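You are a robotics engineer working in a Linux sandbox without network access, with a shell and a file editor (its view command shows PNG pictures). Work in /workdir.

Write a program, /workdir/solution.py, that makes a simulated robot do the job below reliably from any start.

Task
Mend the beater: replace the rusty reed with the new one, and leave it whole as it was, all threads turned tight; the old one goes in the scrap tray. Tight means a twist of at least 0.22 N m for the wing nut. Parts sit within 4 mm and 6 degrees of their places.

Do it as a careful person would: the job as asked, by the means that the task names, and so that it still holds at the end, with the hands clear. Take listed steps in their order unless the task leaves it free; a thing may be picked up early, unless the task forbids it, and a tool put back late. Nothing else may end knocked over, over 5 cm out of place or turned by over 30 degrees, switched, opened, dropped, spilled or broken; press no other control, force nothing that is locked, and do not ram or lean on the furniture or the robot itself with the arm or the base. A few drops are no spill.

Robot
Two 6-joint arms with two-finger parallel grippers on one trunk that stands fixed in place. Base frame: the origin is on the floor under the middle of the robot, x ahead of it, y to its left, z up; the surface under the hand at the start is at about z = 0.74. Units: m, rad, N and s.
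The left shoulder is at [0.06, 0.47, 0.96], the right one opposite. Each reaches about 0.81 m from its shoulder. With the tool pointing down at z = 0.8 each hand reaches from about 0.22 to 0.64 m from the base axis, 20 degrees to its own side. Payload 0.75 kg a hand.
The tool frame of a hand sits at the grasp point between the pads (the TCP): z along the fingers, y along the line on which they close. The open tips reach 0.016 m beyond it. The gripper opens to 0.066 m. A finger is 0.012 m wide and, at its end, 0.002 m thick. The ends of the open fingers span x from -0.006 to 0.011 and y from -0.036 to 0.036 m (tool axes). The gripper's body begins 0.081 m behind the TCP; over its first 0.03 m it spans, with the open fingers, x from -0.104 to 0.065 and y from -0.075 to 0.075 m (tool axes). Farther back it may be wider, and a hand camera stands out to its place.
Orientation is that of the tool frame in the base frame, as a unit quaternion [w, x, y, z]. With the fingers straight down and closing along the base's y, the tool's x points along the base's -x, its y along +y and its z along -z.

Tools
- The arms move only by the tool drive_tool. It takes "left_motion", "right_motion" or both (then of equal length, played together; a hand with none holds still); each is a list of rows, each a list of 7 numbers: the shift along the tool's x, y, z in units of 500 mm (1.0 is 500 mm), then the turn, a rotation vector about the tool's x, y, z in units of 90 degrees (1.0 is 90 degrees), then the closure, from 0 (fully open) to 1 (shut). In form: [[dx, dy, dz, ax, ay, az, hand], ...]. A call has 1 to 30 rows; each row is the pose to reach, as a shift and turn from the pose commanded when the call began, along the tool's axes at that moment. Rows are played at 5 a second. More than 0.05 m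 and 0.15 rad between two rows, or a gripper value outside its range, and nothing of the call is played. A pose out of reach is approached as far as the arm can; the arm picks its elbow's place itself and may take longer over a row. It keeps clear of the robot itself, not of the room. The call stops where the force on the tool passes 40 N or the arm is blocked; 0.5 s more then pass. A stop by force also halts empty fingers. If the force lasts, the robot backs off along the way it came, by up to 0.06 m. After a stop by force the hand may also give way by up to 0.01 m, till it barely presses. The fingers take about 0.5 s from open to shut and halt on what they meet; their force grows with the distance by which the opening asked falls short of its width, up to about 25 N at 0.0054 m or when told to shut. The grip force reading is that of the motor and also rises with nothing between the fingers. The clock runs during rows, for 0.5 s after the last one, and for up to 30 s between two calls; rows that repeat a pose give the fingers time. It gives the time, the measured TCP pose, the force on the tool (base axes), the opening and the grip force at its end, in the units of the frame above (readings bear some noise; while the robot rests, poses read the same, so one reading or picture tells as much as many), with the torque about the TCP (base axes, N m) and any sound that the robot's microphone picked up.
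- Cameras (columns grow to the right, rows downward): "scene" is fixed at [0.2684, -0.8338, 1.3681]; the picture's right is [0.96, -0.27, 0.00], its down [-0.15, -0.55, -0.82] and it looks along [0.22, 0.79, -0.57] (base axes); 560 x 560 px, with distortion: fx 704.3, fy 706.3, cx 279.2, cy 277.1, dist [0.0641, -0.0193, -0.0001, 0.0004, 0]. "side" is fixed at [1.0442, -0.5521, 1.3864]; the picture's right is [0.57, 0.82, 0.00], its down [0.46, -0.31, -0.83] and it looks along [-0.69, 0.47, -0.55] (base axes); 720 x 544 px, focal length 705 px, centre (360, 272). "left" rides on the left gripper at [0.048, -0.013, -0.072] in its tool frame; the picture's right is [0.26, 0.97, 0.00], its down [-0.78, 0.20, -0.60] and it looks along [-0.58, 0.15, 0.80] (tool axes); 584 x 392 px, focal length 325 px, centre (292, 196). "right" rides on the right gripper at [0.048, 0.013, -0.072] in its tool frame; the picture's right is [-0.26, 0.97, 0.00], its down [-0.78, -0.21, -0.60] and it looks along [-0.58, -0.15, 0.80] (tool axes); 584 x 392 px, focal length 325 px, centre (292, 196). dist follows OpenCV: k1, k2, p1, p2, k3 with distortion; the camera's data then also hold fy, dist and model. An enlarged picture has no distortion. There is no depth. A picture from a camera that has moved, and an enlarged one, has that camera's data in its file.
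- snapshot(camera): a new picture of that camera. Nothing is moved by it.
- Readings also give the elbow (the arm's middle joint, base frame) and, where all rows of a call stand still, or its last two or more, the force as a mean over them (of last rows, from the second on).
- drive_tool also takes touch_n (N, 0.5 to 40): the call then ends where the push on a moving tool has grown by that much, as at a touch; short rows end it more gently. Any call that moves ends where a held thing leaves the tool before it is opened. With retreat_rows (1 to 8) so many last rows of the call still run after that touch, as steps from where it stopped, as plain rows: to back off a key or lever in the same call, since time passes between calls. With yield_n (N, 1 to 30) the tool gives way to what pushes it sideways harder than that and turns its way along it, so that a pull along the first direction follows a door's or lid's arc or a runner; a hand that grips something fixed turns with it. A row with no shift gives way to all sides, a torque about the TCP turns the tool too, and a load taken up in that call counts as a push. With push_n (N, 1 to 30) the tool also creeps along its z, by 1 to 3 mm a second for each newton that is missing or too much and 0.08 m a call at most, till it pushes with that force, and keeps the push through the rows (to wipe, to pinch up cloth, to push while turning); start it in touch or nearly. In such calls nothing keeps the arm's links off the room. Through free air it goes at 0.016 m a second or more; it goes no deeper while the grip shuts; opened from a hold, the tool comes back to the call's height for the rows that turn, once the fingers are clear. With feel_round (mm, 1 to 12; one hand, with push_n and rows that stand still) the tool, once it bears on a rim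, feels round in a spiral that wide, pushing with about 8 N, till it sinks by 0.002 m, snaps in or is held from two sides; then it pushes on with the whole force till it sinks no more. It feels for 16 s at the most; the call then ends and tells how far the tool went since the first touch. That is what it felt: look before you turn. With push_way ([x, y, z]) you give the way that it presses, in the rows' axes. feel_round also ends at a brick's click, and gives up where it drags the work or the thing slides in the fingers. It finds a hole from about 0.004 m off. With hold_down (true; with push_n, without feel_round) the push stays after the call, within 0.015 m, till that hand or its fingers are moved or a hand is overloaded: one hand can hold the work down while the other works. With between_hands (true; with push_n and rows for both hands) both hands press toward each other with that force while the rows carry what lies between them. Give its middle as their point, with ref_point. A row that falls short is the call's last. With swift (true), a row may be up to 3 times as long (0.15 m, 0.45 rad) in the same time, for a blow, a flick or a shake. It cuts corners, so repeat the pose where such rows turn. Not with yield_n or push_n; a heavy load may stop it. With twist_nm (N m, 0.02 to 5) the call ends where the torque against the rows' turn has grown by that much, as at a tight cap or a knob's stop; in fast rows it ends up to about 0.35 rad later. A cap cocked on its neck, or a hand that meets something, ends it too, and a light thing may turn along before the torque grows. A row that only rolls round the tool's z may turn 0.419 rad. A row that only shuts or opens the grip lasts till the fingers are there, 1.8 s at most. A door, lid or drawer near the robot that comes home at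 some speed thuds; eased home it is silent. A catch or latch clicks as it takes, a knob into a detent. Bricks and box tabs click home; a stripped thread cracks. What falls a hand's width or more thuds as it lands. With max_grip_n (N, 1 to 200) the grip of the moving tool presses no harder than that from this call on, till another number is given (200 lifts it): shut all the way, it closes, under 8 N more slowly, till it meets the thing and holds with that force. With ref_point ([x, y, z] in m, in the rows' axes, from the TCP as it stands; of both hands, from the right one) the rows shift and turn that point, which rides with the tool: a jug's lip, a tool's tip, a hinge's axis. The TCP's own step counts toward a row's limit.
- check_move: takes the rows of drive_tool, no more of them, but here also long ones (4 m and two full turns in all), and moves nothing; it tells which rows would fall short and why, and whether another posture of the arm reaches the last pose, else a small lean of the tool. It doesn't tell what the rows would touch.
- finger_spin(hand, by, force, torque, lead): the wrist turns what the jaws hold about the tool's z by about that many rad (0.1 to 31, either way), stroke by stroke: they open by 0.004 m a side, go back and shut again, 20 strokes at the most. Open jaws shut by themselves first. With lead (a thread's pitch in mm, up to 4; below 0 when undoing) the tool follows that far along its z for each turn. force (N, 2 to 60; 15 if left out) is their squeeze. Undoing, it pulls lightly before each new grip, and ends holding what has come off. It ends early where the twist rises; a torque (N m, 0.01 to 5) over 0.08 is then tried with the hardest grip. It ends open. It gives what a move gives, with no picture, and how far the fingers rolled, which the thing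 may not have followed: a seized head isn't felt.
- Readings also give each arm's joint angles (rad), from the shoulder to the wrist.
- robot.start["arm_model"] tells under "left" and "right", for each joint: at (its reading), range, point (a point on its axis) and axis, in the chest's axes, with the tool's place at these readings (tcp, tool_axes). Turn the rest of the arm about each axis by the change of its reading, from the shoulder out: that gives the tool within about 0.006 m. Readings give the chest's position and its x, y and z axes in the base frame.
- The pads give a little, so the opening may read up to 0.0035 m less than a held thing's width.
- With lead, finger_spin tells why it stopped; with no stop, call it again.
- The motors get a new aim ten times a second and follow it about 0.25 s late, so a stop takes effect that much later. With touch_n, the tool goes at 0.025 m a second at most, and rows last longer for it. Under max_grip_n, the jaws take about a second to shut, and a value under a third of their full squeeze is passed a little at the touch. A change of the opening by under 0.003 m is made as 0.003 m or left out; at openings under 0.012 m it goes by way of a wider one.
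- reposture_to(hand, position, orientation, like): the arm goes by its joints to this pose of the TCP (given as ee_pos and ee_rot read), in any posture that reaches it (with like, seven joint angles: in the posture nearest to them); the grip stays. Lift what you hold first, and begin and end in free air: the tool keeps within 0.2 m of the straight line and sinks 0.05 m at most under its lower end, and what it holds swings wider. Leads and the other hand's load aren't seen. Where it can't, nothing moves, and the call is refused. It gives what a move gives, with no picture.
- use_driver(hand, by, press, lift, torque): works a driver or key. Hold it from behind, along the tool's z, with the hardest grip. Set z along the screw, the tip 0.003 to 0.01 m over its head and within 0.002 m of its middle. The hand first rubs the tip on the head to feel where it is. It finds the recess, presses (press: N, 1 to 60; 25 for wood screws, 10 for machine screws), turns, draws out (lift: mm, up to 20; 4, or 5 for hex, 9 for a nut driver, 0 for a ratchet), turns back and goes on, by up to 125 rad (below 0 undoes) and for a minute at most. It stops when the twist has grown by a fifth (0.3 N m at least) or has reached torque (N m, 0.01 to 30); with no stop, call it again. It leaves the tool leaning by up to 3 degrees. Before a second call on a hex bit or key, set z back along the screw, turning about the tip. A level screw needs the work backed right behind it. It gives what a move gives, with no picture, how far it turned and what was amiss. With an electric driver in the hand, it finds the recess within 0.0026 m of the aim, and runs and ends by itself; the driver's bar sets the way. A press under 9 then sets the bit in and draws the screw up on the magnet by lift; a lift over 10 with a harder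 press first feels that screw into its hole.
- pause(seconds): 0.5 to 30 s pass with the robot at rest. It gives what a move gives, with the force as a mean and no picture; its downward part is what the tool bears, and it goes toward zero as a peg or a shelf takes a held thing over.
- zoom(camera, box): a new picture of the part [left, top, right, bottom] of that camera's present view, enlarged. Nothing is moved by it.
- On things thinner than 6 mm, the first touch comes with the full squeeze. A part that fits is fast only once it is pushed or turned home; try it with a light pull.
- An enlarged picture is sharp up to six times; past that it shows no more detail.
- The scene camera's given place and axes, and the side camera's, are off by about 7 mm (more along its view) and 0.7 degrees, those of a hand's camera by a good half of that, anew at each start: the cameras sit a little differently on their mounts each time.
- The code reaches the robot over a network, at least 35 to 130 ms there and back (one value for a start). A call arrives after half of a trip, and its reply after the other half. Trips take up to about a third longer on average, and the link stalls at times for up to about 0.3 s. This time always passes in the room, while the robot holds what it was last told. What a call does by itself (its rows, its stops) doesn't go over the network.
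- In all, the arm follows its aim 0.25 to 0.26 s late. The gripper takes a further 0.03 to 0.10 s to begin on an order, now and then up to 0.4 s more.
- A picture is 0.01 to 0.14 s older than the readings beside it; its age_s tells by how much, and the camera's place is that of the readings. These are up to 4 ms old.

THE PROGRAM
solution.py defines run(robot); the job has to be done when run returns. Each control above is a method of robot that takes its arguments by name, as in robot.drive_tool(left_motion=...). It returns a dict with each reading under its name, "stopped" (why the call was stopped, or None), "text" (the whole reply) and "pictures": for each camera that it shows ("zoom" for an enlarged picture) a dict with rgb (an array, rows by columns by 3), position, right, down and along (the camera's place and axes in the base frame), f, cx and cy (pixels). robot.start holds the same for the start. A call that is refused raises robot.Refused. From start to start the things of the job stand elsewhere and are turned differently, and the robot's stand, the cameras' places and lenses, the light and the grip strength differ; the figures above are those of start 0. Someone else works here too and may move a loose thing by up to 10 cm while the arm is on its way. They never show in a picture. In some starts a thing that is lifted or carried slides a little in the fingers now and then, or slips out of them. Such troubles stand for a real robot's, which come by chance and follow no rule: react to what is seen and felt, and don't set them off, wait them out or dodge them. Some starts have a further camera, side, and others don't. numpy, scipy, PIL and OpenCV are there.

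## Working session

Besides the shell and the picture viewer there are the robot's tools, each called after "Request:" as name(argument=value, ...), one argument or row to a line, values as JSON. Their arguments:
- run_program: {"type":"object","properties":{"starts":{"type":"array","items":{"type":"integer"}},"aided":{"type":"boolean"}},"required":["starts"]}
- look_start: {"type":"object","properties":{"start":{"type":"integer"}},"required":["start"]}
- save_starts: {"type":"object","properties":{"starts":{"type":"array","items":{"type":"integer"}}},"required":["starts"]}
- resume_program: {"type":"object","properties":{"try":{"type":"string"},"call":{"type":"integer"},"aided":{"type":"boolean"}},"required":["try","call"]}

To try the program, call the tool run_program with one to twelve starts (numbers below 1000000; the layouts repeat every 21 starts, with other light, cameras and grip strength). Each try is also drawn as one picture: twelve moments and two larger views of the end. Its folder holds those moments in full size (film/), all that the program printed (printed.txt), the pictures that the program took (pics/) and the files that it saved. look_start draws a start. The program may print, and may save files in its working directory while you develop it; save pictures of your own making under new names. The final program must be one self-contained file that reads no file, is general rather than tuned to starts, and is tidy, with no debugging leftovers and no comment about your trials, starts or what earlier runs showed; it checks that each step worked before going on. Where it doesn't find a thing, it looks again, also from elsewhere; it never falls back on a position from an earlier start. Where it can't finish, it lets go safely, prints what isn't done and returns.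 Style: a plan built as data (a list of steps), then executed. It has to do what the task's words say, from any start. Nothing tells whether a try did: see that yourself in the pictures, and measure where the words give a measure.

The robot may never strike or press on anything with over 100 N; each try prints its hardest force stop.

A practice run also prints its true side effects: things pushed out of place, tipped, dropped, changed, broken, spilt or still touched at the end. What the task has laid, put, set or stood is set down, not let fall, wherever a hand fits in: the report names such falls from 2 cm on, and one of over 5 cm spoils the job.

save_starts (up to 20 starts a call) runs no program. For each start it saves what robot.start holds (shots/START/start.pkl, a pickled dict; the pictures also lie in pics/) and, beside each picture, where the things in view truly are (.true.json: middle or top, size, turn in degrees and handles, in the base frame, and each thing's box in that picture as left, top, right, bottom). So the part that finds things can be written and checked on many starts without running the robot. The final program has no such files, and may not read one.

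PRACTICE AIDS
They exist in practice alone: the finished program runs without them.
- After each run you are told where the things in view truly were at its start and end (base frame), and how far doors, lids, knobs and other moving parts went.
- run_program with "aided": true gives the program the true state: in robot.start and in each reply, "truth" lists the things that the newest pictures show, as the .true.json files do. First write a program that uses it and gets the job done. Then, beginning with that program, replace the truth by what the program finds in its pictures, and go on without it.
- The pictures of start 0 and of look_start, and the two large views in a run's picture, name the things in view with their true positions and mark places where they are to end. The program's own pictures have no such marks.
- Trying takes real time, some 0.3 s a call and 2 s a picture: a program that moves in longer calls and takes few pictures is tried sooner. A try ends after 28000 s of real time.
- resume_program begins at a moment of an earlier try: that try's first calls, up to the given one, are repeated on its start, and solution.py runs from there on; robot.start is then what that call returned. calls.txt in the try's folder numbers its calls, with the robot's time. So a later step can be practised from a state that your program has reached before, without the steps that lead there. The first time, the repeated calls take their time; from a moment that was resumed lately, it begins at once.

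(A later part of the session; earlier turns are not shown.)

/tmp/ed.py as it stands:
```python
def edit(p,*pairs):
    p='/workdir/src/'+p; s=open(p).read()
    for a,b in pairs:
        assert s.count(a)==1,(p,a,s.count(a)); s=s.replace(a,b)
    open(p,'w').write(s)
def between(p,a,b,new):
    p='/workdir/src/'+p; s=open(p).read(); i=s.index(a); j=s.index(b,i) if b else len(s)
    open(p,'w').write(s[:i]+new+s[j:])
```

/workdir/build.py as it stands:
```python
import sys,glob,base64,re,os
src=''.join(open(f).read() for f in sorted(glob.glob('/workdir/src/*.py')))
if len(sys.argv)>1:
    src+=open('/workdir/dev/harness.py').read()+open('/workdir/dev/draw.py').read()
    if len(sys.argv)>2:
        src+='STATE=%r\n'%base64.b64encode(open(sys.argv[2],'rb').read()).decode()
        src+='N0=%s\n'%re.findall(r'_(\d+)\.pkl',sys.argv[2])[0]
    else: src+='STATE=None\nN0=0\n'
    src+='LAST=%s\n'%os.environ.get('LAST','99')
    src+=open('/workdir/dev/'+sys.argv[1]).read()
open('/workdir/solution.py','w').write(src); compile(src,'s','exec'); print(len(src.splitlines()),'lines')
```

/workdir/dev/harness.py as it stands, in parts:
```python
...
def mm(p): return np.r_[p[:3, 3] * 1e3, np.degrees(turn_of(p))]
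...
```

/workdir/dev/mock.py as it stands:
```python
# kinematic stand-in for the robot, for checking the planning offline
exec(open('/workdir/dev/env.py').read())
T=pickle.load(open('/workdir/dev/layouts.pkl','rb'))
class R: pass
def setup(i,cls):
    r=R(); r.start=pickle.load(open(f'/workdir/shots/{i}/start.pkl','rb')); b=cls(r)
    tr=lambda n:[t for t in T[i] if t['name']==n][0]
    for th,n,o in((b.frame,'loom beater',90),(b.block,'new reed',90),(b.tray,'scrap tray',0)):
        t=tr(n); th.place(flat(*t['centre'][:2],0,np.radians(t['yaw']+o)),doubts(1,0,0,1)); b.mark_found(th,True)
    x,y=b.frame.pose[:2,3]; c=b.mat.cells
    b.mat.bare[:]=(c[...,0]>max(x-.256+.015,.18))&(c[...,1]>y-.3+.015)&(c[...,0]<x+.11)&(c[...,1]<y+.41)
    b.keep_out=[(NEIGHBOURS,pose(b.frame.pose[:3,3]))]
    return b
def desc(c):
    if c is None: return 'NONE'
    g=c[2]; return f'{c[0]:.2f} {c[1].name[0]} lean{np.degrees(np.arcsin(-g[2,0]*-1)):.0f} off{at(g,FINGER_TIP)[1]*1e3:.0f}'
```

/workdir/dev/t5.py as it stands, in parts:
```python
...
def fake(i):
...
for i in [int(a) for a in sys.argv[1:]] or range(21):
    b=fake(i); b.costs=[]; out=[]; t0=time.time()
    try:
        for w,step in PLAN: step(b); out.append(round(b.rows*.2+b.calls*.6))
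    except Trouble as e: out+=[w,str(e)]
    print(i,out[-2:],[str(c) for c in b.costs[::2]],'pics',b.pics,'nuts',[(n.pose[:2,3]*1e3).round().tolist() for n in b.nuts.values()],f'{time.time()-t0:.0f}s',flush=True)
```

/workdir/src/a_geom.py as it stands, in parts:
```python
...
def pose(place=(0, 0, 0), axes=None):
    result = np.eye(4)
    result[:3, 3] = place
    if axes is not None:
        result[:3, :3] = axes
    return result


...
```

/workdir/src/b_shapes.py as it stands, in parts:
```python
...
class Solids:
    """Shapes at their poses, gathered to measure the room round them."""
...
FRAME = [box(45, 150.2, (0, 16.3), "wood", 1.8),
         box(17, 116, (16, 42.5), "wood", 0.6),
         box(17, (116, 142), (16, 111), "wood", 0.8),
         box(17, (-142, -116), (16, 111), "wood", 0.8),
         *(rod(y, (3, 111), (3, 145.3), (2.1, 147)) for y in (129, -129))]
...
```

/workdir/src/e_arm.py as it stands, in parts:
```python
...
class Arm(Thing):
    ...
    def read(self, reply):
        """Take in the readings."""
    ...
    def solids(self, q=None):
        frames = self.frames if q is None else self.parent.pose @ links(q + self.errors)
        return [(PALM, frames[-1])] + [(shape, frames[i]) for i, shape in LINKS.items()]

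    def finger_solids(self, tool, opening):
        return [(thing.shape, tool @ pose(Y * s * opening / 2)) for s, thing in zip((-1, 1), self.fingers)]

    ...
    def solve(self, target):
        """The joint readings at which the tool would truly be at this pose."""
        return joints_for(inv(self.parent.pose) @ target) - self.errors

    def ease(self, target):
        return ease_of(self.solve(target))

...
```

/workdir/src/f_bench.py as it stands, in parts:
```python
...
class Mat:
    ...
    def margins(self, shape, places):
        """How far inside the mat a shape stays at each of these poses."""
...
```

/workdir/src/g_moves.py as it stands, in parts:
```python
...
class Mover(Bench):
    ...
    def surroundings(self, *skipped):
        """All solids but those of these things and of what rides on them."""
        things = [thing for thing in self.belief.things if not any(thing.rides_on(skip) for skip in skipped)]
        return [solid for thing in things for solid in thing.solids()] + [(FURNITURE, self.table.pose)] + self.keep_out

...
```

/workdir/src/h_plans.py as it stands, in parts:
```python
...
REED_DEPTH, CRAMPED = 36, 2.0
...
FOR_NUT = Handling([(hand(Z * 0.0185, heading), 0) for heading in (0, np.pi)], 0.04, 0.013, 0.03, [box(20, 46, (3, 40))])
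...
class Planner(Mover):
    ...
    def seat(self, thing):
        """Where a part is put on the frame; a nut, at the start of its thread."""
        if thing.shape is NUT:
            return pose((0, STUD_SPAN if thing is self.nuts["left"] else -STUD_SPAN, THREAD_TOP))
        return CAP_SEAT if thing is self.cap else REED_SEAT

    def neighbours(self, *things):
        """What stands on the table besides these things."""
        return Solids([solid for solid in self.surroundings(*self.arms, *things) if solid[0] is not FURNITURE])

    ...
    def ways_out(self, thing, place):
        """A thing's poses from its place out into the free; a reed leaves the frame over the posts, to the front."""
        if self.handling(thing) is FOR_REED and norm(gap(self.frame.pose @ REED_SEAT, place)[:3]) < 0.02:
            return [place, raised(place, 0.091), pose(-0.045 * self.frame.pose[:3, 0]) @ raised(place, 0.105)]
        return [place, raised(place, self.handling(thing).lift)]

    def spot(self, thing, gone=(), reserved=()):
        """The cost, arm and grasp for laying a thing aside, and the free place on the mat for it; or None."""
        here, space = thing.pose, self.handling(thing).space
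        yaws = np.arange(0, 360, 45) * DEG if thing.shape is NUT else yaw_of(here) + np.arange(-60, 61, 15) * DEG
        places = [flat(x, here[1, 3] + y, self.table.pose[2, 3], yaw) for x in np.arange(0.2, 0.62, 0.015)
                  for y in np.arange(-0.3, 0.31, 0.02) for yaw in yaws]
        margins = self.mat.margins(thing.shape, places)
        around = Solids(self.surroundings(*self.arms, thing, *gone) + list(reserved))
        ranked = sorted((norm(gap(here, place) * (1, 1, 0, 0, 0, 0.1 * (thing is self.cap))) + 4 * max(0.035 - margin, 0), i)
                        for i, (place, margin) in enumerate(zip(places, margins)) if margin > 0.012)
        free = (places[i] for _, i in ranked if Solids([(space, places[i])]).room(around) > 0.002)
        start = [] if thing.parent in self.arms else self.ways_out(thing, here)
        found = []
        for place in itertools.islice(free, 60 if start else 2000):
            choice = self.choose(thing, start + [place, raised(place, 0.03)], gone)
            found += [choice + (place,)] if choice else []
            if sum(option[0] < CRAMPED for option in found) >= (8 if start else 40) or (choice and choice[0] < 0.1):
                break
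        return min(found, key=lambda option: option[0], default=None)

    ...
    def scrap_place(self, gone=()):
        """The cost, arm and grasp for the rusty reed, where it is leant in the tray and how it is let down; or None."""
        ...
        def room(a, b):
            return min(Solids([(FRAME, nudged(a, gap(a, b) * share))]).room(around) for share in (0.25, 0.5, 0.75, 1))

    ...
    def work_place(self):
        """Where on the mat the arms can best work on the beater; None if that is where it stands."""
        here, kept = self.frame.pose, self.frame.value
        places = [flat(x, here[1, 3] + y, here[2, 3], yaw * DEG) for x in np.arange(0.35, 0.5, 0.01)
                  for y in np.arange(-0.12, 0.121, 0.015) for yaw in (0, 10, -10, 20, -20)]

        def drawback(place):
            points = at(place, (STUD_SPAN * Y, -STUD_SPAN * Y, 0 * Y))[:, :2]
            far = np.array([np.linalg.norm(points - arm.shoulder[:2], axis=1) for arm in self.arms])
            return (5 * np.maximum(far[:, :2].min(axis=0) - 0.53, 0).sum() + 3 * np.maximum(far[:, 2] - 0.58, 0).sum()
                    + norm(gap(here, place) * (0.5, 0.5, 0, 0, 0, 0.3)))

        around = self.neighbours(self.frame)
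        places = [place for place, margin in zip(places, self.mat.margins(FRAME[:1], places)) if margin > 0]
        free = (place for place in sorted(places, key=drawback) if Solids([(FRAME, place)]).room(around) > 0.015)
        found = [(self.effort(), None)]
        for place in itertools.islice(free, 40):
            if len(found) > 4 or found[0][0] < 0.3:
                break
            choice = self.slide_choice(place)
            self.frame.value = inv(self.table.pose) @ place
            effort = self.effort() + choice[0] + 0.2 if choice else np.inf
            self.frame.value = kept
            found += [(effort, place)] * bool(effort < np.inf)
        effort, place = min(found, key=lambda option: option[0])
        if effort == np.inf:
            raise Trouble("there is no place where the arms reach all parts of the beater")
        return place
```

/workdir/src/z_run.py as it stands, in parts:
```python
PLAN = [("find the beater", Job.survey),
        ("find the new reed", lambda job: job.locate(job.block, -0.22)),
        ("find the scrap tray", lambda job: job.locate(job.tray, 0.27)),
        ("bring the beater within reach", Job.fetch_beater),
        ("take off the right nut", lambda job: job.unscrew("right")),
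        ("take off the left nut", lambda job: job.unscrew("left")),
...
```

View /workdir/runs/020_start14/film.png

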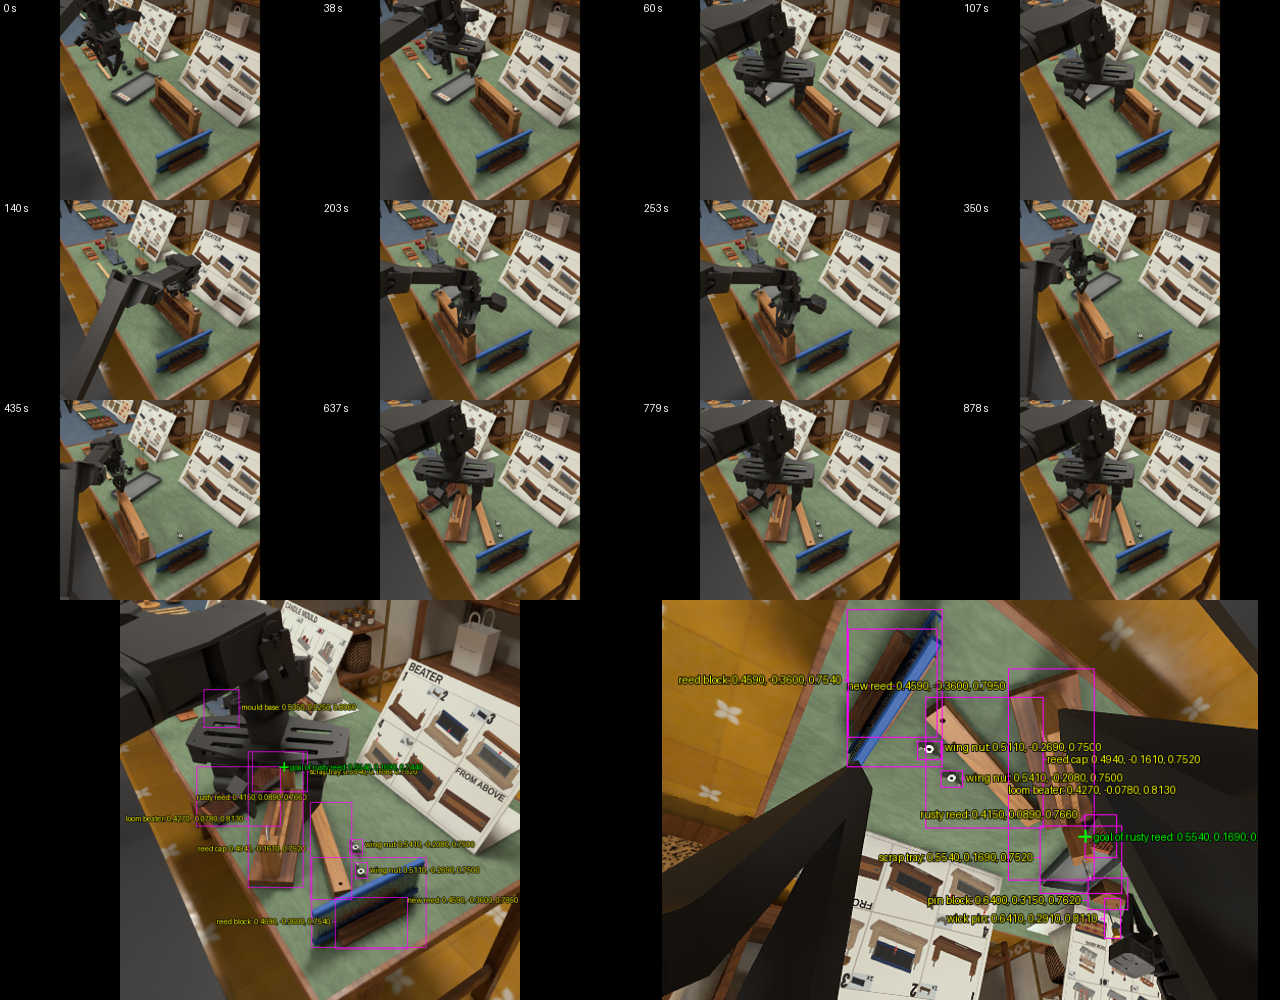

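```bash
cd /workdir; python - <<'E'
exec(open('/tmp/ed.py').read())
edit('h_plans.py',('''        places = [place for place, margin in zip(places, self.mat.margins(FRAME[:1], places)) if margin > 0]
        free = (place for place in sorted(places, key=drawback) if Solids([(FRAME, place)]).room(around) > 0.015)
''','''        margins = self.mat.margins(FRAME[1:], places)         # at a pinch, the foot's rim may stand over the edge
        ranked = sorted((drawback(place) + 8 * max(0.035 - margin, 0), i)
                        for i, (place, margin) in enumerate(zip(places, margins)) if margin > 0.003)
        free = (places[i] for _, i in ranked if Solids([(FRAME, places[i])]).room(around) > 0.015)
'''))
E
python - <<'E'
p='/workdir/dev/t5.py'; s=open(p).read()
s=s.replace("for w,step in PLAN: step(b); out.append(round(b.rows*.2+b.calls*.6))","for w,step in PLAN:\n            step(b); out.append(round(b.rows*.2+b.calls*.6))\n            if w.startswith('bring'): wp=mm(b.frame.pose)[[0,1,5]].round()\n            if w=='take off the cap': sp=desc(b.scrap_place())")
s=s.replace("'nuts',[(n.pose[:2,3]*1e3).round().tolist() for n in b.nuts.values()]","wp,sp").replace("b.costs=[]; out=[]","b.costs=[]; out=[]; wp=sp=None")
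open(p,'w').write(s)
E
export OMP_NUM_THREADS=1 OPENBLAS_NUM_THREADS=1; (python dev/t5.py 0 1 2 3 4 5 6 7 8 9 10 > /tmp/r1.txt 2>&1 & python dev/t5.py 11 12 13 14 15 16 17 18 19 20 > /tmp/r2.txt 2>&1; wait); cat /tmp/r1.txt /tmp/r2.txt | tail -24
```

```text
0 [739, 742] ['0.0', '0.1', '0.0', '0.0'] pics 134 [350. -95.   0.] 0.26 l lean-24 off0 7s
1 [721, 723] ['0.0', '0.1', '0.0', '0.0'] pics 131 [350. -30. -10.] 0.07 l lean-18 off0 8s
2 [731, 734] ['0.0', '0.1', '0.1', '0.0'] pics 134 [ 350. -105.   10.] 0.21 l lean-24 off13 8s
3 [715, 718] ['0.1', '0.0', '0.1', '0.0'] pics 135 [360.  45.  -0.] 0.00 l lean-0 off0 9s
4 [736, 739] ['0.0', '0.0', '0.0', '0.1'] pics 131 [360. -40.   0.] 0.10 l lean-18 off0 9s
5 [743, 746] ['0.0', '0.0', '0.1', '0.0'] pics 135 [360.  15.  -0.] 0.01 l lean-6 off0 9s
6 [689, 695] ['0.2', '0.0', '0.0', '0.0'] pics 127 [410.  45.   0.] 0.01 l lean-6 off0 5s
7 [752, 758] ['0.1', '0.0', '0.0', '0.0'] pics 135 [360.  30.  -0.] 0.00 l lean-0 off0 8s
8 [736, 739] ['0.1', '0.0', '0.1', '0.0'] pics 135 [360.  30.  -0.] 0.00 l lean-0 off0 9s
9 [727, 729] ['0.0', '0.1', '0.0', '0.1'] pics 134 [ 350. -125.   20.] 0.46 l lean-30 off13 7s
10 [734, 737] ['0.0', '0.1', '0.0', '0.0'] pics 131 [350. -90. -10.] 0.42 l lean-24 off0 9s
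11 [717, 720] ['0.0', '0.0', '0.0', '0.0'] pics 131 [360. -10.  -0.] 0.09 l lean-6 off0 11s
12 [739, 742] ['0.1', '0.1', '0.0', '0.1'] pics 135 [370.  45.  -0.] 0.00 l lean-0 off0 9s
13 [752, 754] ['0.0', '0.1', '0.1', '0.0'] pics 130 [350. -90.  20.] 0.23 l lean-24 off0 9s
14 [725, 728] ['0.0', '0.0', '0.0', '0.1'] pics 134 [ 350. -155.    0.] 2.77 l lean-36 off13 10s
15 [733, 736] ['0.0', '0.0', '0.1', '0.0'] pics 135 [360.  15.  -0.] 0.01 l lean-6 off0 9s
16 [727, 730] ['0.0', '0.0', '0.1', '0.0'] pics 126 [380. -40.  10.] 0.17 l lean-18 off0 10s
17 [751, 754] ['0.0', '0.1', '0.0', '0.0'] pics 131 [370. -45.   0.] 0.11 l lean-18 off0 9s
18 [689, 695] ['0.1', '0.1', '2.0', '0.0'] pics 127 [410.  -5.   0.] 0.07 l lean-18 off0 5s
19 [744, 747] ['0.0', '0.0', '0.1', '0.1'] pics 131 [380. -10.  -0.] 0.05 l lean-12 off0 10s
20 [736, 739] ['0.0', '0.0', '0.0', '0.0'] pics 131 [360. -25.   0.] 0.04 l lean-12 off0 9s
```

```bash
cd /workdir; python - <<'E'
exec(open('/tmp/ed.py').read())
edit('h_plans.py',('''        for place in itertools.islice(free, 40):
            if len(found) > 4 or found[0][0] < 0.3:
''','''        for place in itertools.islice(free, 60):
            if sum(effort < CRAMPED for effort, _ in found) > 3 or found[0][0] < 0.3:
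'''))
E
cat > /tmp/p18.py <<'E'
import sys; sys.argv=['x','14']
exec(open('/workdir/dev/t5.py').read())
b=fake(18)
for w,step in PLAN[:10]: step(b)
n=b.nuts['right']; print(mm(n.pose),mm(b.frame.pose))
for arm in b.arms:
  for g,_ in FOR_NUT.grasps:
    for st in b.ways_out(n,n.pose)+b.ways_out(n,b.frame.pose@b.seat(n)):
        t=st@g; print(arm.name,round(arm.ease(t),2),round(Solids(arm.solids(arm.solve(t))).room(Solids(b.surroundings(*b.arms,n))),3),round(Solids(arm.finger_solids(t,FOR_NUT.opening)).room(b.neighbours(n)),3),end=' | ')
    print()
E
export OMP_NUM_THREADS=1 OPENBLAS_NUM_THREADS=1; python /tmp/p18.py
```

```text
14 [739, 742] ['0.0', '0.1', '0.1', '0.0'] pics 129 [ 360. -125.   10.] 0.51 l lean-30 off13 16s
[ 245.03 -133.93  740.     -0.     -0.     -0.  ] [410.  -5. 740.   0.   0.   0.]
left -0.35 -0.006 0.031 | left -0.35 0.012 0.04 | left -0.35 0.04 0.009 | left -0.35 0.04 0.027 | 
left -0.35 0.003 0.029 | left -0.35 0.031 0.036 | left -0.35 0.04 0.009 | left -0.35 0.04 0.027 | 
right 0.37 0.002 0.031 | right 0.45 0.013 0.04 | right 0.65 0.04 0.009 | right 0.68 0.04 0.027 | 
right 0.37 0.002 0.029 | right 0.45 0.032 0.036 | right 0.54 0.04 0.009 | right 0.54 0.04 0.027 | 
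```

```bash
cd /workdir; sed -i 's/for x in np.arange(0.2, 0.62, 0.015)/for x in np.arange(0.26, 0.62, 0.015)/' src/h_plans.py; export OMP_NUM_THREADS=1 OPENBLAS_NUM_THREADS=1; (python dev/t5.py 6 7 > /tmp/r1.txt 2>&1 & python dev/t5.py 18 3 > /tmp/r2.txt 2>&1; wait); cat /tmp/r1.txt /tmp/r2.txt; python build.py go.py
```

```text
6 [689, 695] ['0.2', '0.0', '0.0', '0.0'] pics 127 [410.  45.   0.] 0.01 l lean-6 off0 5s
7 [752, 758] ['0.1', '0.0', '0.0', '0.0'] pics 135 [360.  30.  -0.] 0.00 l lean-0 off0 8s
18 ['take off the right nut', 'there is no free place for the right nut'] [] pics 22 [410.  -5.   0.] None 2s
3 [715, 718] ['0.1', '0.0', '0.1', '0.0'] pics 135 [360.  45.  -0.] 0.00 l lean-0 off0 8s
2069 lines
```

Request:
run_program(
  starts=[1,6,19,2,4,7,9,14],
  aided=true,
)

```text
start 1: the program ran to its end; ended at 1203 s after 537 calls; force stops 0; side effects: none; picture: runs/021_start1/film.png
truly, at the start (base frame, m): new reed middle [0.469, -0.307, 0.795], turned -4.0 degrees; reed cap middle [0.51, -0.105, 0.863], turned -90.0 degrees; wing nut middle [0.51, 0.024, 0.885], turned -90.0 degrees; wing nut middle [0.51, -0.234, 0.885], turned -90.0 degrees; rusty reed middle [0.51, -0.105, 0.815], turned -90.0 degrees; scrap top [0.49, 0.18, 0.744], turned -104.0 degrees; scrap tray middle [0.49, 0.18, 0.752], turned -104.0 degrees; reed block middle [0.469, -0.307, 0.754], turned -94.0 degrees; loom beater middle [0.51, -0.105, 0.813], turned -90.0 degrees
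truly, at the end (base frame, m): new reed middle [0.504, -0.101, 0.815], turned 91.0 degrees; reed cap middle [0.504, -0.101, 0.863], turned -89.0 degrees; wing nut middle [0.502, 0.027, 0.885], turned -110.0 degrees; wing nut middle [0.506, -0.231, 0.885], turned -117.0 degrees; rusty reed middle [0.495, 0.194, 0.75], turned -14.0 degrees; scrap top [0.49, 0.181, 0.744], turned -104.0 degrees; wick bar middle [0.37, 0.435, 0.746], turned -90.0 degrees; wick pin middle [0.591, 0.389, 0.811], turned -90.0 degrees; wick pin middle [0.591, 0.341, 0.811], turned -90.0 degrees; reed block middle [0.469, -0.308, 0.754], turned -94.0 degrees; star knob middle [0.49, 0.33, 0.75], turned -90.0 degrees; mould base middle [0.485, 0.575, 0.806], turned -90.0 degrees
Trying to bring the beater within reach: the beater did not get to its place.
Trying to put the beater back in its place: the beater did not get to its place.
DONE

start 6: the program ran to its end; ended at 1095 s after 502 calls; force stops 0; side effects: none; picture: runs/021_start6/film.png
truly, at the start (base frame, m): new reed middle [0.47, -0.188, 0.795], turned -10.0 degrees; reed cap middle [0.41, 0.045, 0.863], turned -90.0 degrees; wing nut middle [0.41, 0.174, 0.885], turned -90.0 degrees; wing nut middle [0.41, -0.084, 0.885], turned -90.0 degrees; rusty reed middle [0.41, 0.045, 0.815], turned -90.0 degrees; scrap top [0.425, 0.321, 0.744], turned -101.0 degrees; loom beater middle [0.41, 0.045, 0.813], turned -90.0 degrees; reed block middle [0.47, -0.188, 0.754], turned -100.0 degrees; scrap tray middle [0.425, 0.321, 0.752], turned -101.0 degrees; beater leaflet middle [0.72, -0.021, 0.873], turned -87.0 degrees; wick pin middle [0.491, 0.491, 0.811], turned -90.0 degrees
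truly, at the end (base frame, m): new reed middle [0.409, 0.043, 0.815], turned 89.0 degrees; reed cap middle [0.408, 0.041, 0.863], turned -91.0 degrees; wing nut middle [0.411, 0.171, 0.885], turned -122.0 degrees; wing nut middle [0.406, -0.087, 0.885], turned -121.0 degrees; rusty reed middle [0.431, 0.333, 0.75], turned -11.0 degrees; scrap top [0.425, 0.321, 0.744], turned -101.0 degrees; wick pin middle [0.491, 0.491, 0.811], turned -90.0 degrees; wick pin middle [0.491, 0.539, 0.811], turned -90.0 degrees; star knob middle [0.39, 0.48, 0.75], turned -90.0 degrees; scrap tray middle [0.425, 0.321, 0.752], turned -101.0 degrees; star knob middle [0.39, 0.55, 0.75], turned -90.0 degrees; wick bar middle [0.27, 0.585, 0.746], turned -90.0 degrees; pin block middle [0.49, 0.515, 0.762], turned -90.0 degrees; reed block middle [0.469, -0.19, 0.754], turned -100.0 degrees
DONE

start 19: the program ran to its end; ended at 1200 s after 566 calls; force stops 0; side effects: none; picture: runs/021_start19/film.png
truly, at the start (base frame, m): new reed middle [0.408, -0.256, 0.795], turned 4.0 degrees; reed cap middle [0.46, -0.055, 0.863], turned -90.0 degrees; wing nut middle [0.46, 0.074, 0.885], turned -90.0 degrees; wing nut middle [0.46, -0.184, 0.885], turned -90.0 degrees; rusty reed middle [0.46, -0.055, 0.815], turned -90.0 degrees; scrap top [0.432, 0.236, 0.744], turned -92.0 degrees; loom beater middle [0.46, -0.055, 0.813], turned -90.0 degrees; reed block middle [0.408, -0.256, 0.754], turned -86.0 degrees; scrap tray middle [0.432, 0.236, 0.752], turned -92.0 degrees; beater leaflet middle [0.713, -0.068, 0.873], turned -93.0 degrees
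truly, at the end (base frame, m): new reed middle [0.454, -0.059, 0.815], turned 90.0 degrees; reed cap middle [0.454, -0.058, 0.863], turned -90.0 degrees; wing nut middle [0.454, 0.07, 0.885], turned -151.0 degrees; wing nut middle [0.454, -0.188, 0.885], turned -180.0 degrees; rusty reed middle [0.437, 0.25, 0.75], turned -2.0 degrees; scrap top [0.432, 0.236, 0.744], turned -92.0 degrees; wick pin middle [0.541, 0.391, 0.811], turned -90.0 degrees; wick pin middle [0.541, 0.439, 0.811], turned -90.0 degrees; wick bar middle [0.32, 0.485, 0.746], turned -90.0 degrees; star knob middle [0.44, 0.38, 0.75], turned -90.0 degrees; star knob middle [0.44, 0.45, 0.75], turned -90.0 degrees; reed block middle [0.408, -0.256, 0.754], turned -86.0 degrees; scrap tray middle [0.432, 0.236, 0.752], turned -92.0 degrees; pin block middle [0.54, 0.415, 0.762], turned -90.0 degrees
Trying to bring the beater within reach: the beater did not get to its place.
Trying to screw the left nut on tight: the left nut sits askew in the fingers.
Trying to put the beater back in its place: the beater did not get to its place.
DONE

start 2: the program ran to its end; ended at 534 s after 227 calls; force stops 0; side effects: rd beater was pushed out of place; rd old is still touched; picture: runs/021_start2/film.png
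truly, at the start (base frame, m): new reed middle [0.542, -0.35, 0.795], turned -6.0 degrees; reed cap middle [0.46, -0.105, 0.863], turned -90.0 degrees; wing nut middle [0.46, 0.024, 0.885], turned -90.0 degrees; wing nut middle [0.46, -0.234, 0.885], turned -90.0 degrees; rusty reed middle [0.46, -0.105, 0.815], turned -90.0 degrees; scrap top [0.464, 0.159, 0.744], turned -78.0 degrees; scrap tray middle [0.464, 0.159, 0.752], turned -78.0 degrees; loom beater middle [0.46, -0.105, 0.813], turned -90.0 degrees; wick pin middle [0.541, 0.341, 0.811], turned -90.0 degrees; star knob middle [0.44, 0.33, 0.75], turned -90.0 degrees; wick pin middle [0.541, 0.389, 0.811], turned -90.0 degrees; star knob middle [0.44, 0.4, 0.75], turned -90.0 degrees; pin block middle [0.54, 0.365, 0.762], turned -90.0 degrees; beater leaflet middle [0.738, -0.054, 0.873], turned -87.0 degrees
truly, at the end (base frame, m): new reed middle [0.542, -0.35, 0.795], turned -6.0 degrees; reed cap middle [0.455, -0.087, 0.752], turned -82.0 degrees; wing nut middle [0.262, 0.083, 0.75], turned -90.0 degrees; wing nut middle [0.351, -0.338, 0.75], turned 44.0 degrees; rusty reed middle [0.46, 0.186, 0.835], turned 12.0 degrees; scrap top [0.464, 0.159, 0.744], turned -78.0 degrees; scrap tray middle [0.464, 0.159, 0.752], turned -78.0 degrees; star knob middle [0.44, 0.33, 0.75], turned -90.0 degrees; wick pin middle [0.541, 0.341, 0.811], turned -90.0 degrees; pin block middle [0.54, 0.365, 0.762], turned -90.0 degrees; wick pin middle [0.541, 0.389, 0.811], turned -90.0 degrees; star knob middle [0.44, 0.4, 0.75], turned -90.0 degrees; loom beater middle [0.358, -0.107, 0.813], turned -82.0 degrees; wick bar middle [0.32, 0.435, 0.746], turned -90.0 degrees; beater leaflet middle [0.738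, -0.054, 0.873], turned -87.0 degrees; mould base middle [0.435, 0.575, 0.806], turned -90.0 degrees
Trying to lay the rusty reed in the tray: the scrap tray is not where it was.
Trying to lay the rusty reed in the tray: the left arm finds no free way.
Trying to lay the rusty reed in the tray: the left arm finds no free way.
Trying to lay the rusty reed in the tray: the left arm finds no free way.
Trying to lay the rusty reed in the tray: the left arm finds no free way.
FAILED 7

start 4: the program ran to its end; ended at 1033 s after 501 calls; force stops 0; side effects: none; picture: runs/021_start4/film.png
truly, at the start (base frame, m): new reed middle [0.463, -0.26, 0.795], turned -2.0 degrees; reed cap middle [0.46, -0.055, 0.863], turned -90.0 degrees; wing nut middle [0.46, 0.074, 0.885], turned -90.0 degrees; wing nut middle [0.46, -0.184, 0.885], turned -90.0 degrees; rusty reed middle [0.46, -0.055, 0.815], turned -90.0 degrees; scrap top [0.4, 0.225, 0.744], turned -73.0 degrees; reed block middle [0.463, -0.26, 0.754], turned -92.0 degrees; loom beater middle [0.46, -0.055, 0.813], turned -90.0 degrees; scrap tray middle [0.4, 0.225, 0.752], turned -73.0 degrees; wick pin middle [0.541, 0.391, 0.811], turned -90.0 degrees; star knob middle [0.44, 0.38, 0.75], turned -90.0 degrees; wick pin middle [0.541, 0.439, 0.811], turned -90.0 degrees; star knob middle [0.44, 0.45, 0.75], turned -90.0 degrees; beater leaflet middle [0.744, -0.028, 0.873], turned -99.0 degrees; pin block middle [0.54, 0.415, 0.762], turned -90.0 degrees
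truly, at the end (base frame, m): new reed middle [0.453, -0.047, 0.815], turned 91.0 degrees; reed cap middle [0.453, -0.048, 0.863], turned -89.0 degrees; wing nut middle [0.451, 0.08, 0.885], turned -112.0 degrees; wing nut middle [0.454, -0.178, 0.885], turned -116.0 degrees; rusty reed middle [0.398, 0.238, 0.75], turned 17.0 degrees; scrap top [0.4, 0.225, 0.744], turned -73.0 degrees; wick pin middle [0.541, 0.391, 0.811], turned -90.0 degrees; wick pin middle [0.541, 0.439, 0.811], turned -90.0 degrees; wick bar middle [0.32, 0.485, 0.746], turned -90.0 degrees; star knob middle [0.44, 0.38, 0.75], turned -90.0 degrees; star knob middle [0.44, 0.45, 0.75], turned -90.0 degrees; scrap tray middle [0.4, 0.225, 0.752], turned -73.0 degrees; reed block middle [0.463, -0.261, 0.754], turned -92.0 degrees; pin block middle [0.54, 0.415, 0.762], turned -90.0 degrees
Trying to put the beater back in its place: the beater did not get to its place.
DONE

start 7: the program ran to its end; ended at 983 s after 476 calls; force stops 0; side effects: none; picture: runs/021_start7/film.png
truly, at the start (base frame, m): new reed middle [0.406, -0.181, 0.795], turned 19.0 degrees; reed cap middle [0.41, 0.045, 0.863], turned -90.0 degrees; wing nut middle [0.41, 0.174, 0.885], turned -90.0 degrees; wing nut middle [0.41, -0.084, 0.885], turned -90.0 degrees; rusty reed middle [0.41, 0.045, 0.815], turned -90.0 degrees; scrap top [0.419, 0.336, 0.744], turned -70.0 degrees; reed block middle [0.406, -0.181, 0.754], turned -71.0 degrees; loom beater middle [0.41, 0.045, 0.813], turned -90.0 degrees; scrap tray middle [0.419, 0.336, 0.752], turned -70.0 degrees; beater leaflet middle [0.699, 0.104, 0.873], turned -93.0 degrees
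truly, at the end (base frame, m): new reed middle [0.386, 0.038, 0.815], turned 90.0 degrees; reed cap middle [0.385, 0.037, 0.872], turned -90.0 degrees; wing nut middle [0.461, 0.223, 0.75], turned 0.0 degrees; wing nut middle [0.263, -0.153, 0.75], turned 179.0 degrees; rusty reed middle [0.421, 0.352, 0.75], turned 20.0 degrees; scrap top [0.419, 0.336, 0.744], turned -70.0 degrees; loom beater middle [0.386, 0.038, 0.813], turned -90.0 degrees; reed block middle [0.406, -0.181, 0.754], turned -71.0 degrees; beater leaflet middle [0.699, 0.104, 0.873], turned -93.0 degrees; scrap tray middle [0.419, 0.336, 0.752], turned -70.0 degrees
Trying to bring the beater within reach: the beater did not get to its place.
Trying to put the cap back: the left arm was stopped: stopped in row 10 (left hand): the held thing left the tool; the commanded pose is now the measured one.
Trying to put the cap back: the cap does not sit in its place.
Trying to put the cap back: the beater has been moved.
Trying to put the cap back: the cap does not sit in its place.
Trying to put the cap back: the cap does not sit in its place.
FAILED 9

start 9: the program ran to its end; ended at 1137 s after 517 calls; force stops 0; side effects: none; picture: runs/021_start9/film.png
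truly, at the start (base frame, m): new reed middle [0.402, -0.4, 0.795], turned 2.0 degrees; reed cap middle [0.46, -0.155, 0.863], turned -90.0 degrees; wing nut middle [0.46, -0.026, 0.885], turned -90.0 degrees; wing nut middle [0.46, -0.284, 0.885], turned -90.0 degrees; rusty reed middle [0.46, -0.155, 0.815], turned -90.0 degrees; scrap top [0.415, 0.11, 0.744], turned -102.0 degrees; scrap tray middle [0.415, 0.11, 0.752], turned -102.0 degrees; loom beater middle [0.46, -0.155, 0.813], turned -90.0 degrees; reed block middle [0.402, -0.4, 0.754], turned -88.0 degrees; star knob middle [0.44, 0.28, 0.75], turned -90.0 degrees; wick pin middle [0.541, 0.291, 0.811], turned -90.0 degrees
truly, at the end (base frame, m): new reed middle [0.446, -0.146, 0.815], turned -89.0 degrees; reed cap middle [0.446, -0.145, 0.863], turned -89.0 degrees; wing nut middle [0.443, -0.017, 0.885], turned -116.0 degrees; wing nut middle [0.448, -0.275, 0.885], turned -74.0 degrees; rusty reed middle [0.417, 0.124, 0.75], turned -12.0 degrees; scrap top [0.415, 0.111, 0.744], turned -102.0 degrees; wick bar middle [0.32, 0.385, 0.746], turned -90.0 degrees; wick pin middle [0.541, 0.339, 0.811], turned -90.0 degrees; reed block middle [0.402, -0.4, 0.754], turned -89.0 degrees; wick pin middle [0.541, 0.291, 0.811], turned -90.0 degrees; star knob middle [0.44, 0.35, 0.75], turned -90.0 degrees; star knob middle [0.44, 0.28, 0.75], turned -90.0 degrees; mould base middle [0.435, 0.525, 0.806], turned -90.0 degrees; pin block middle [0.54, 0.315, 0.762], turned -90.0 degrees; loom beater middle [0.445, -0.146, 0.813], turned -89.0 degrees
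Trying to put the beater back in its place: the beater did not get to its place.
DONE

start 14: the program ran to its end; ended at 1185 s after 544 calls; force stops 0; side effects: none; picture: runs/021_start14/film.png
truly, at the start (base frame, m): new reed middle [0.459, -0.36, 0.795], turned -2.0 degrees; reed cap middle [0.56, -0.155, 0.863], turned -90.0 degrees; wing nut middle [0.56, -0.026, 0.885], turned -90.0 degrees; wing nut middle [0.56, -0.284, 0.885], turned -90.0 degrees; rusty reed middle [0.56, -0.155, 0.815], turned -90.0 degrees; scrap top [0.516, 0.128, 0.744], turned -71.0 degrees; scrap tray middle [0.516, 0.128, 0.752], turned -71.0 degrees; star knob middle [0.54, 0.28, 0.75], turned -90.0 degrees; wick pin middle [0.641, 0.291, 0.811], turned -90.0 degrees; loom beater middle [0.56, -0.155, 0.813], turned -90.0 degrees; wick bar middle [0.42, 0.385, 0.746], turned -90.0 degrees; star knob middle [0.54, 0.35, 0.75], turned -90.0 degrees; wick pin middle [0.641, 0.339, 0.811], turned -90.0 degrees; reed block middle [0.459, -0.36, 0.754], turned -92.0 degrees
truly, at the end (base frame, m): new reed middle [0.546, -0.14, 0.815], turned -89.0 degrees; reed cap middle [0.546, -0.14, 0.863], turned -89.0 degrees; wing nut middle [0.543, -0.012, 0.885], turned -110.0 degrees; wing nut middle [0.549, -0.27, 0.885], turned -116.0 degrees; rusty reed middle [0.524, 0.118, 0.75], turned 19.0 degrees; scrap top [0.516, 0.128, 0.744], turned -71.0 degrees; loom beater middle [0.546, -0.141, 0.813], turned -89.0 degrees; reed block middle [0.459, -0.36, 0.754], turned -92.0 degrees; beater leaflet middle [0.841, -0.141, 0.873], turned -89.0 degrees; scrap tray middle [0.516, 0.128, 0.752], turned -71.0 degrees; wick bar middle [0.42, 0.385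, 0.746], turned -90.0 degrees; star knob middle [0.54, 0.35, 0.75], turned -90.0 degrees; wick pin middle [0.641, 0.339, 0.811], turned -90.0 degrees; star knob middle [0.54, 0.28, 0.75], turned -90.0 degrees; wick pin middle [0.641, 0.291, 0.811], turned -90.0 degrees; mould base middle [0.535, 0.525, 0.806], turned -90.0 degrees
Trying to put the beater back in its place: the beater did not get to its place.
Trying to put the beater back in its place: the beater did not get to its place.
Trying to put the beater back in its place: the beater did not get to its place.
Trying to put the beater back in its place: the beater did not get to its place.
Trying to put the beater back in its place: the beater did not get to its place.
FAILED 12
```

```bash
cd /workdir; for s in 1 6 19 2 4 7 9 14; do echo "== $s"; grep 'TROUBLE\|STOP\|align' runs/021_start$s/trace.txt | grep -v 'torque grew\|stroke' | cut -c1-130 | head -24; done; python dev/slips.py runs/021*
```

```text
== 1
56 TROUBLE ('the beater did not get to its place',) <module>>run>carry_out>fetch_beater>slide
273 align [-0.44 -0.57 -0.47 -0.66 -0.57 -1.18]
296 align [-0.99  0.44 -0.54  0.22  0.43  1.38]
325 align [-0.35  0.23 -0.26 -0.51  0.23 -0.3 ]
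357 align [-0.02 -0.03 -0.24]
434 align [ 0.1   0.65 -0.25]
497 STOP drive_tool stopped in row 3 (left hand): the held thing left the tool; the commanded pose is now the  
515 TROUBLE ('the beater did not get to its place',) <module>>run>carry_out>return_beater>slide
== 6
227 align [ 0.49 -0.97  1.37  0.09 -0.97  1.64]
244 align [ 0.45 -1.25  1.82  0.16 -1.25  0.63]
268 align [ 0.25 -0.2   1.03 -1.25 -0.2   1.54]
299 align [-0.44  0.32  0.07  0.64  0.33  0.37]
339 align [ 0.07 -0.19  0.25]
434 align [ 0.11  0.64 -0.05]
== 19
53 TROUBLE ('the beater did not get to its place',) <module>>run>carry_out>fetch_beater>slide
245 align [-0.06 -0.14  0.19 -1.05 -0.14  0.19]
260 align [ 0.3  -1.21 -0.51  0.07 -1.21 -1.15]
275 align [-0.17  1.24  1.48 -0.62  1.24  1.72]
285 align [ 0.44 -0.55 -0.55  1.23 -0.56  1.2 ]
316 align [-0.38 -0.12 -0.4  -0.93 -0.12 -0.13]
350 align [ 0.58  0.5  -1.11]
436 TROUBLE ('the left nut sits askew in the fingers',) carry_out><lambda>>screw_on>fit>watch
469 align [-0.14 -0.31  0.51]
549 TROUBLE ('the beater did not get to its place',) <module>>run>carry_out>return_beater>slide
== 2
220 TROUBLE ('the scrap tray is not where it was',) <module>>run>carry_out>scrap_reed>confirm
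223 TROUBLE ('the left arm finds no free way',) <module>>run>carry_out>scrap_reed>travel
225 TROUBLE ('the left arm finds no free way',) <module>>run>carry_out>scrap_reed>travel
226 TROUBLE ('the left arm finds no free way',) <module>>run>carry_out>scrap_reed>travel
227 TROUBLE ('the left arm finds no free way',) <module>>run>carry_out>scrap_reed>travel
== 4
228 align [0.91 0.7  0.95 0.14 0.7  1.85]
239 align [0.78 0.41 0.58 0.68 0.4  1.85]
268 align [ 0.23  0.12  1.09 -0.52  0.13  0.98]
300 align [ 0.08 -0.58  0.84]
391 align [-0.12  0.32  0.66]
459 STOP drive_tool stopped in row 3 (left hand): the held thing left the tool; the commanded pose is now the  
482 TROUBLE ('the beater did not get to its place',) <module>>run>carry_out>return_beater>slide
== 7
50 TROUBLE ('the beater did not get to its place',) <module>>run>carry_out>fetch_beater>slide
246 align [-0.38 -0.1   0.72 -0.4  -0.1   1.14]
264 align [ 0.45  0.5  -0.33 -0.46  0.49 -0.61]
270 align [-1.7  -0.22  0.61 -1.94 -0.22  0.07]
281 align [ 0.4  -0.56  1.72  0.08 -0.56  1.25]
305 STOP drive_tool stopped in row 10 (left hand): the held thing left the tool; the commanded pose is now the thud
305 TROUBLE ('the left arm was stopped: stopped in row 10 (left hand): the held thing left the tool; the commanded pose is now the
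336 align [-0.74  0.66  1.39 -0.22  0.66  0.92]
355 TROUBLE ('the cap does not sit in its place',) <module>>run>carry_out>fit_cap>fit
380 align [ 0.11  0.15 -0.7  -1.06  0.16 -0.77]
390 TROUBLE ('the beater has been moved',) run>carry_out>fit_cap>fit>confirm
423 align [ 0.54  0.09  0.81 -0.01  0.09  0.82]
438 TROUBLE ('the cap does not sit in its place',) <module>>run>carry_out>fit_cap>fit
467 align [ 0.51  0.3  -0.55  0.32  0.3  -0.42]
476 TROUBLE ('the cap does not sit in its place',) <module>>run>carry_out>fit_cap>fit
== 9
245 align [ 1.   -0.02  0.31  1.32 -0.02 -0.53]
253 align [0.2  0.47 0.34 0.81 0.47 1.5 ]
284 align [ 0.46 -1.06 -0.56 -0.29 -1.05  1.09]
322 align [-0.56  0.08  0.16]
415 align [-0.37 -0.17  1.07]
499 TROUBLE ('the beater did not get to its place',) <module>>run>carry_out>return_beater>slide
== 14
229 align [-1.02  0.78  0.14 -0.53  0.78 -0.5 ]
241 align [ 0.97 -0.   -0.69 -0.05  0.   -1.09]
277 align [-0.02  0.1  -1.54  0.4   0.1  -0.9 ]
307 align [-0.49 -0.24  0.63]
395 align [0.59 0.1  0.16]
479 TROUBLE ('the beater did not get to its place',) <module>>run>carry_out>return_beater>slide
496 TROUBLE ('the beater did not get to its place',) <module>>run>carry_out>return_beater>slide
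512 TROUBLE ('the beater did not get to its place',) <module>>run>carry_out>return_beater>slide
528 TROUBLE ('the beater did not get to its place',) <module>>run>carry_out>return_beater>slide
544 TROUBLE ('the beater did not get to its place',) <module>>run>carry_out>return_beater>slide
021_start1 grip34 
021_start14 grip34 163l ng nut z926-921 d[10. -2.  1.] w37>37 tilt2; 200l y reed z943-858 d[-8.  2.  5.] w9>9 tilt8; 218r w reed z856-945 d[7. 2. 1.] w6>6 tilt0
021_start19 grip34 216l y reed z934-854 d[15. -0.  5.] w7>7 tilt8; 234r w reed z858-942 d[-8. -4.  2.] w7>7 tilt1; 247r w reed z919-923 d[ 1.  1. -6.] w7>5 tilt1
021_start2 grip25 
021_start4 grip32 201l y reed z947-944 d[-11.   3.  -3.] w8>7 tilt19
021_start6 grip34 197l y reed z940-851 d[ 2. -1. -6.] w7>5 tilt18; 215r w reed z856-941 d[-1.  2. -4.] w7>7 tilt0
021_start7 grip31 111r ng nut z931-933 d[-11.  -2.   0.] w39>39 tilt1; 173l ng nut z928-812 d[ 7. -5. -0.] w39>39 tilt1; 207l y reed z940-1016 d[10. -3.  1.] w7>7 tilt13; 305l ed cap z807-1011 d[-15. -75. 249.] w34>22 tilt180
021_start9 grip25 
```

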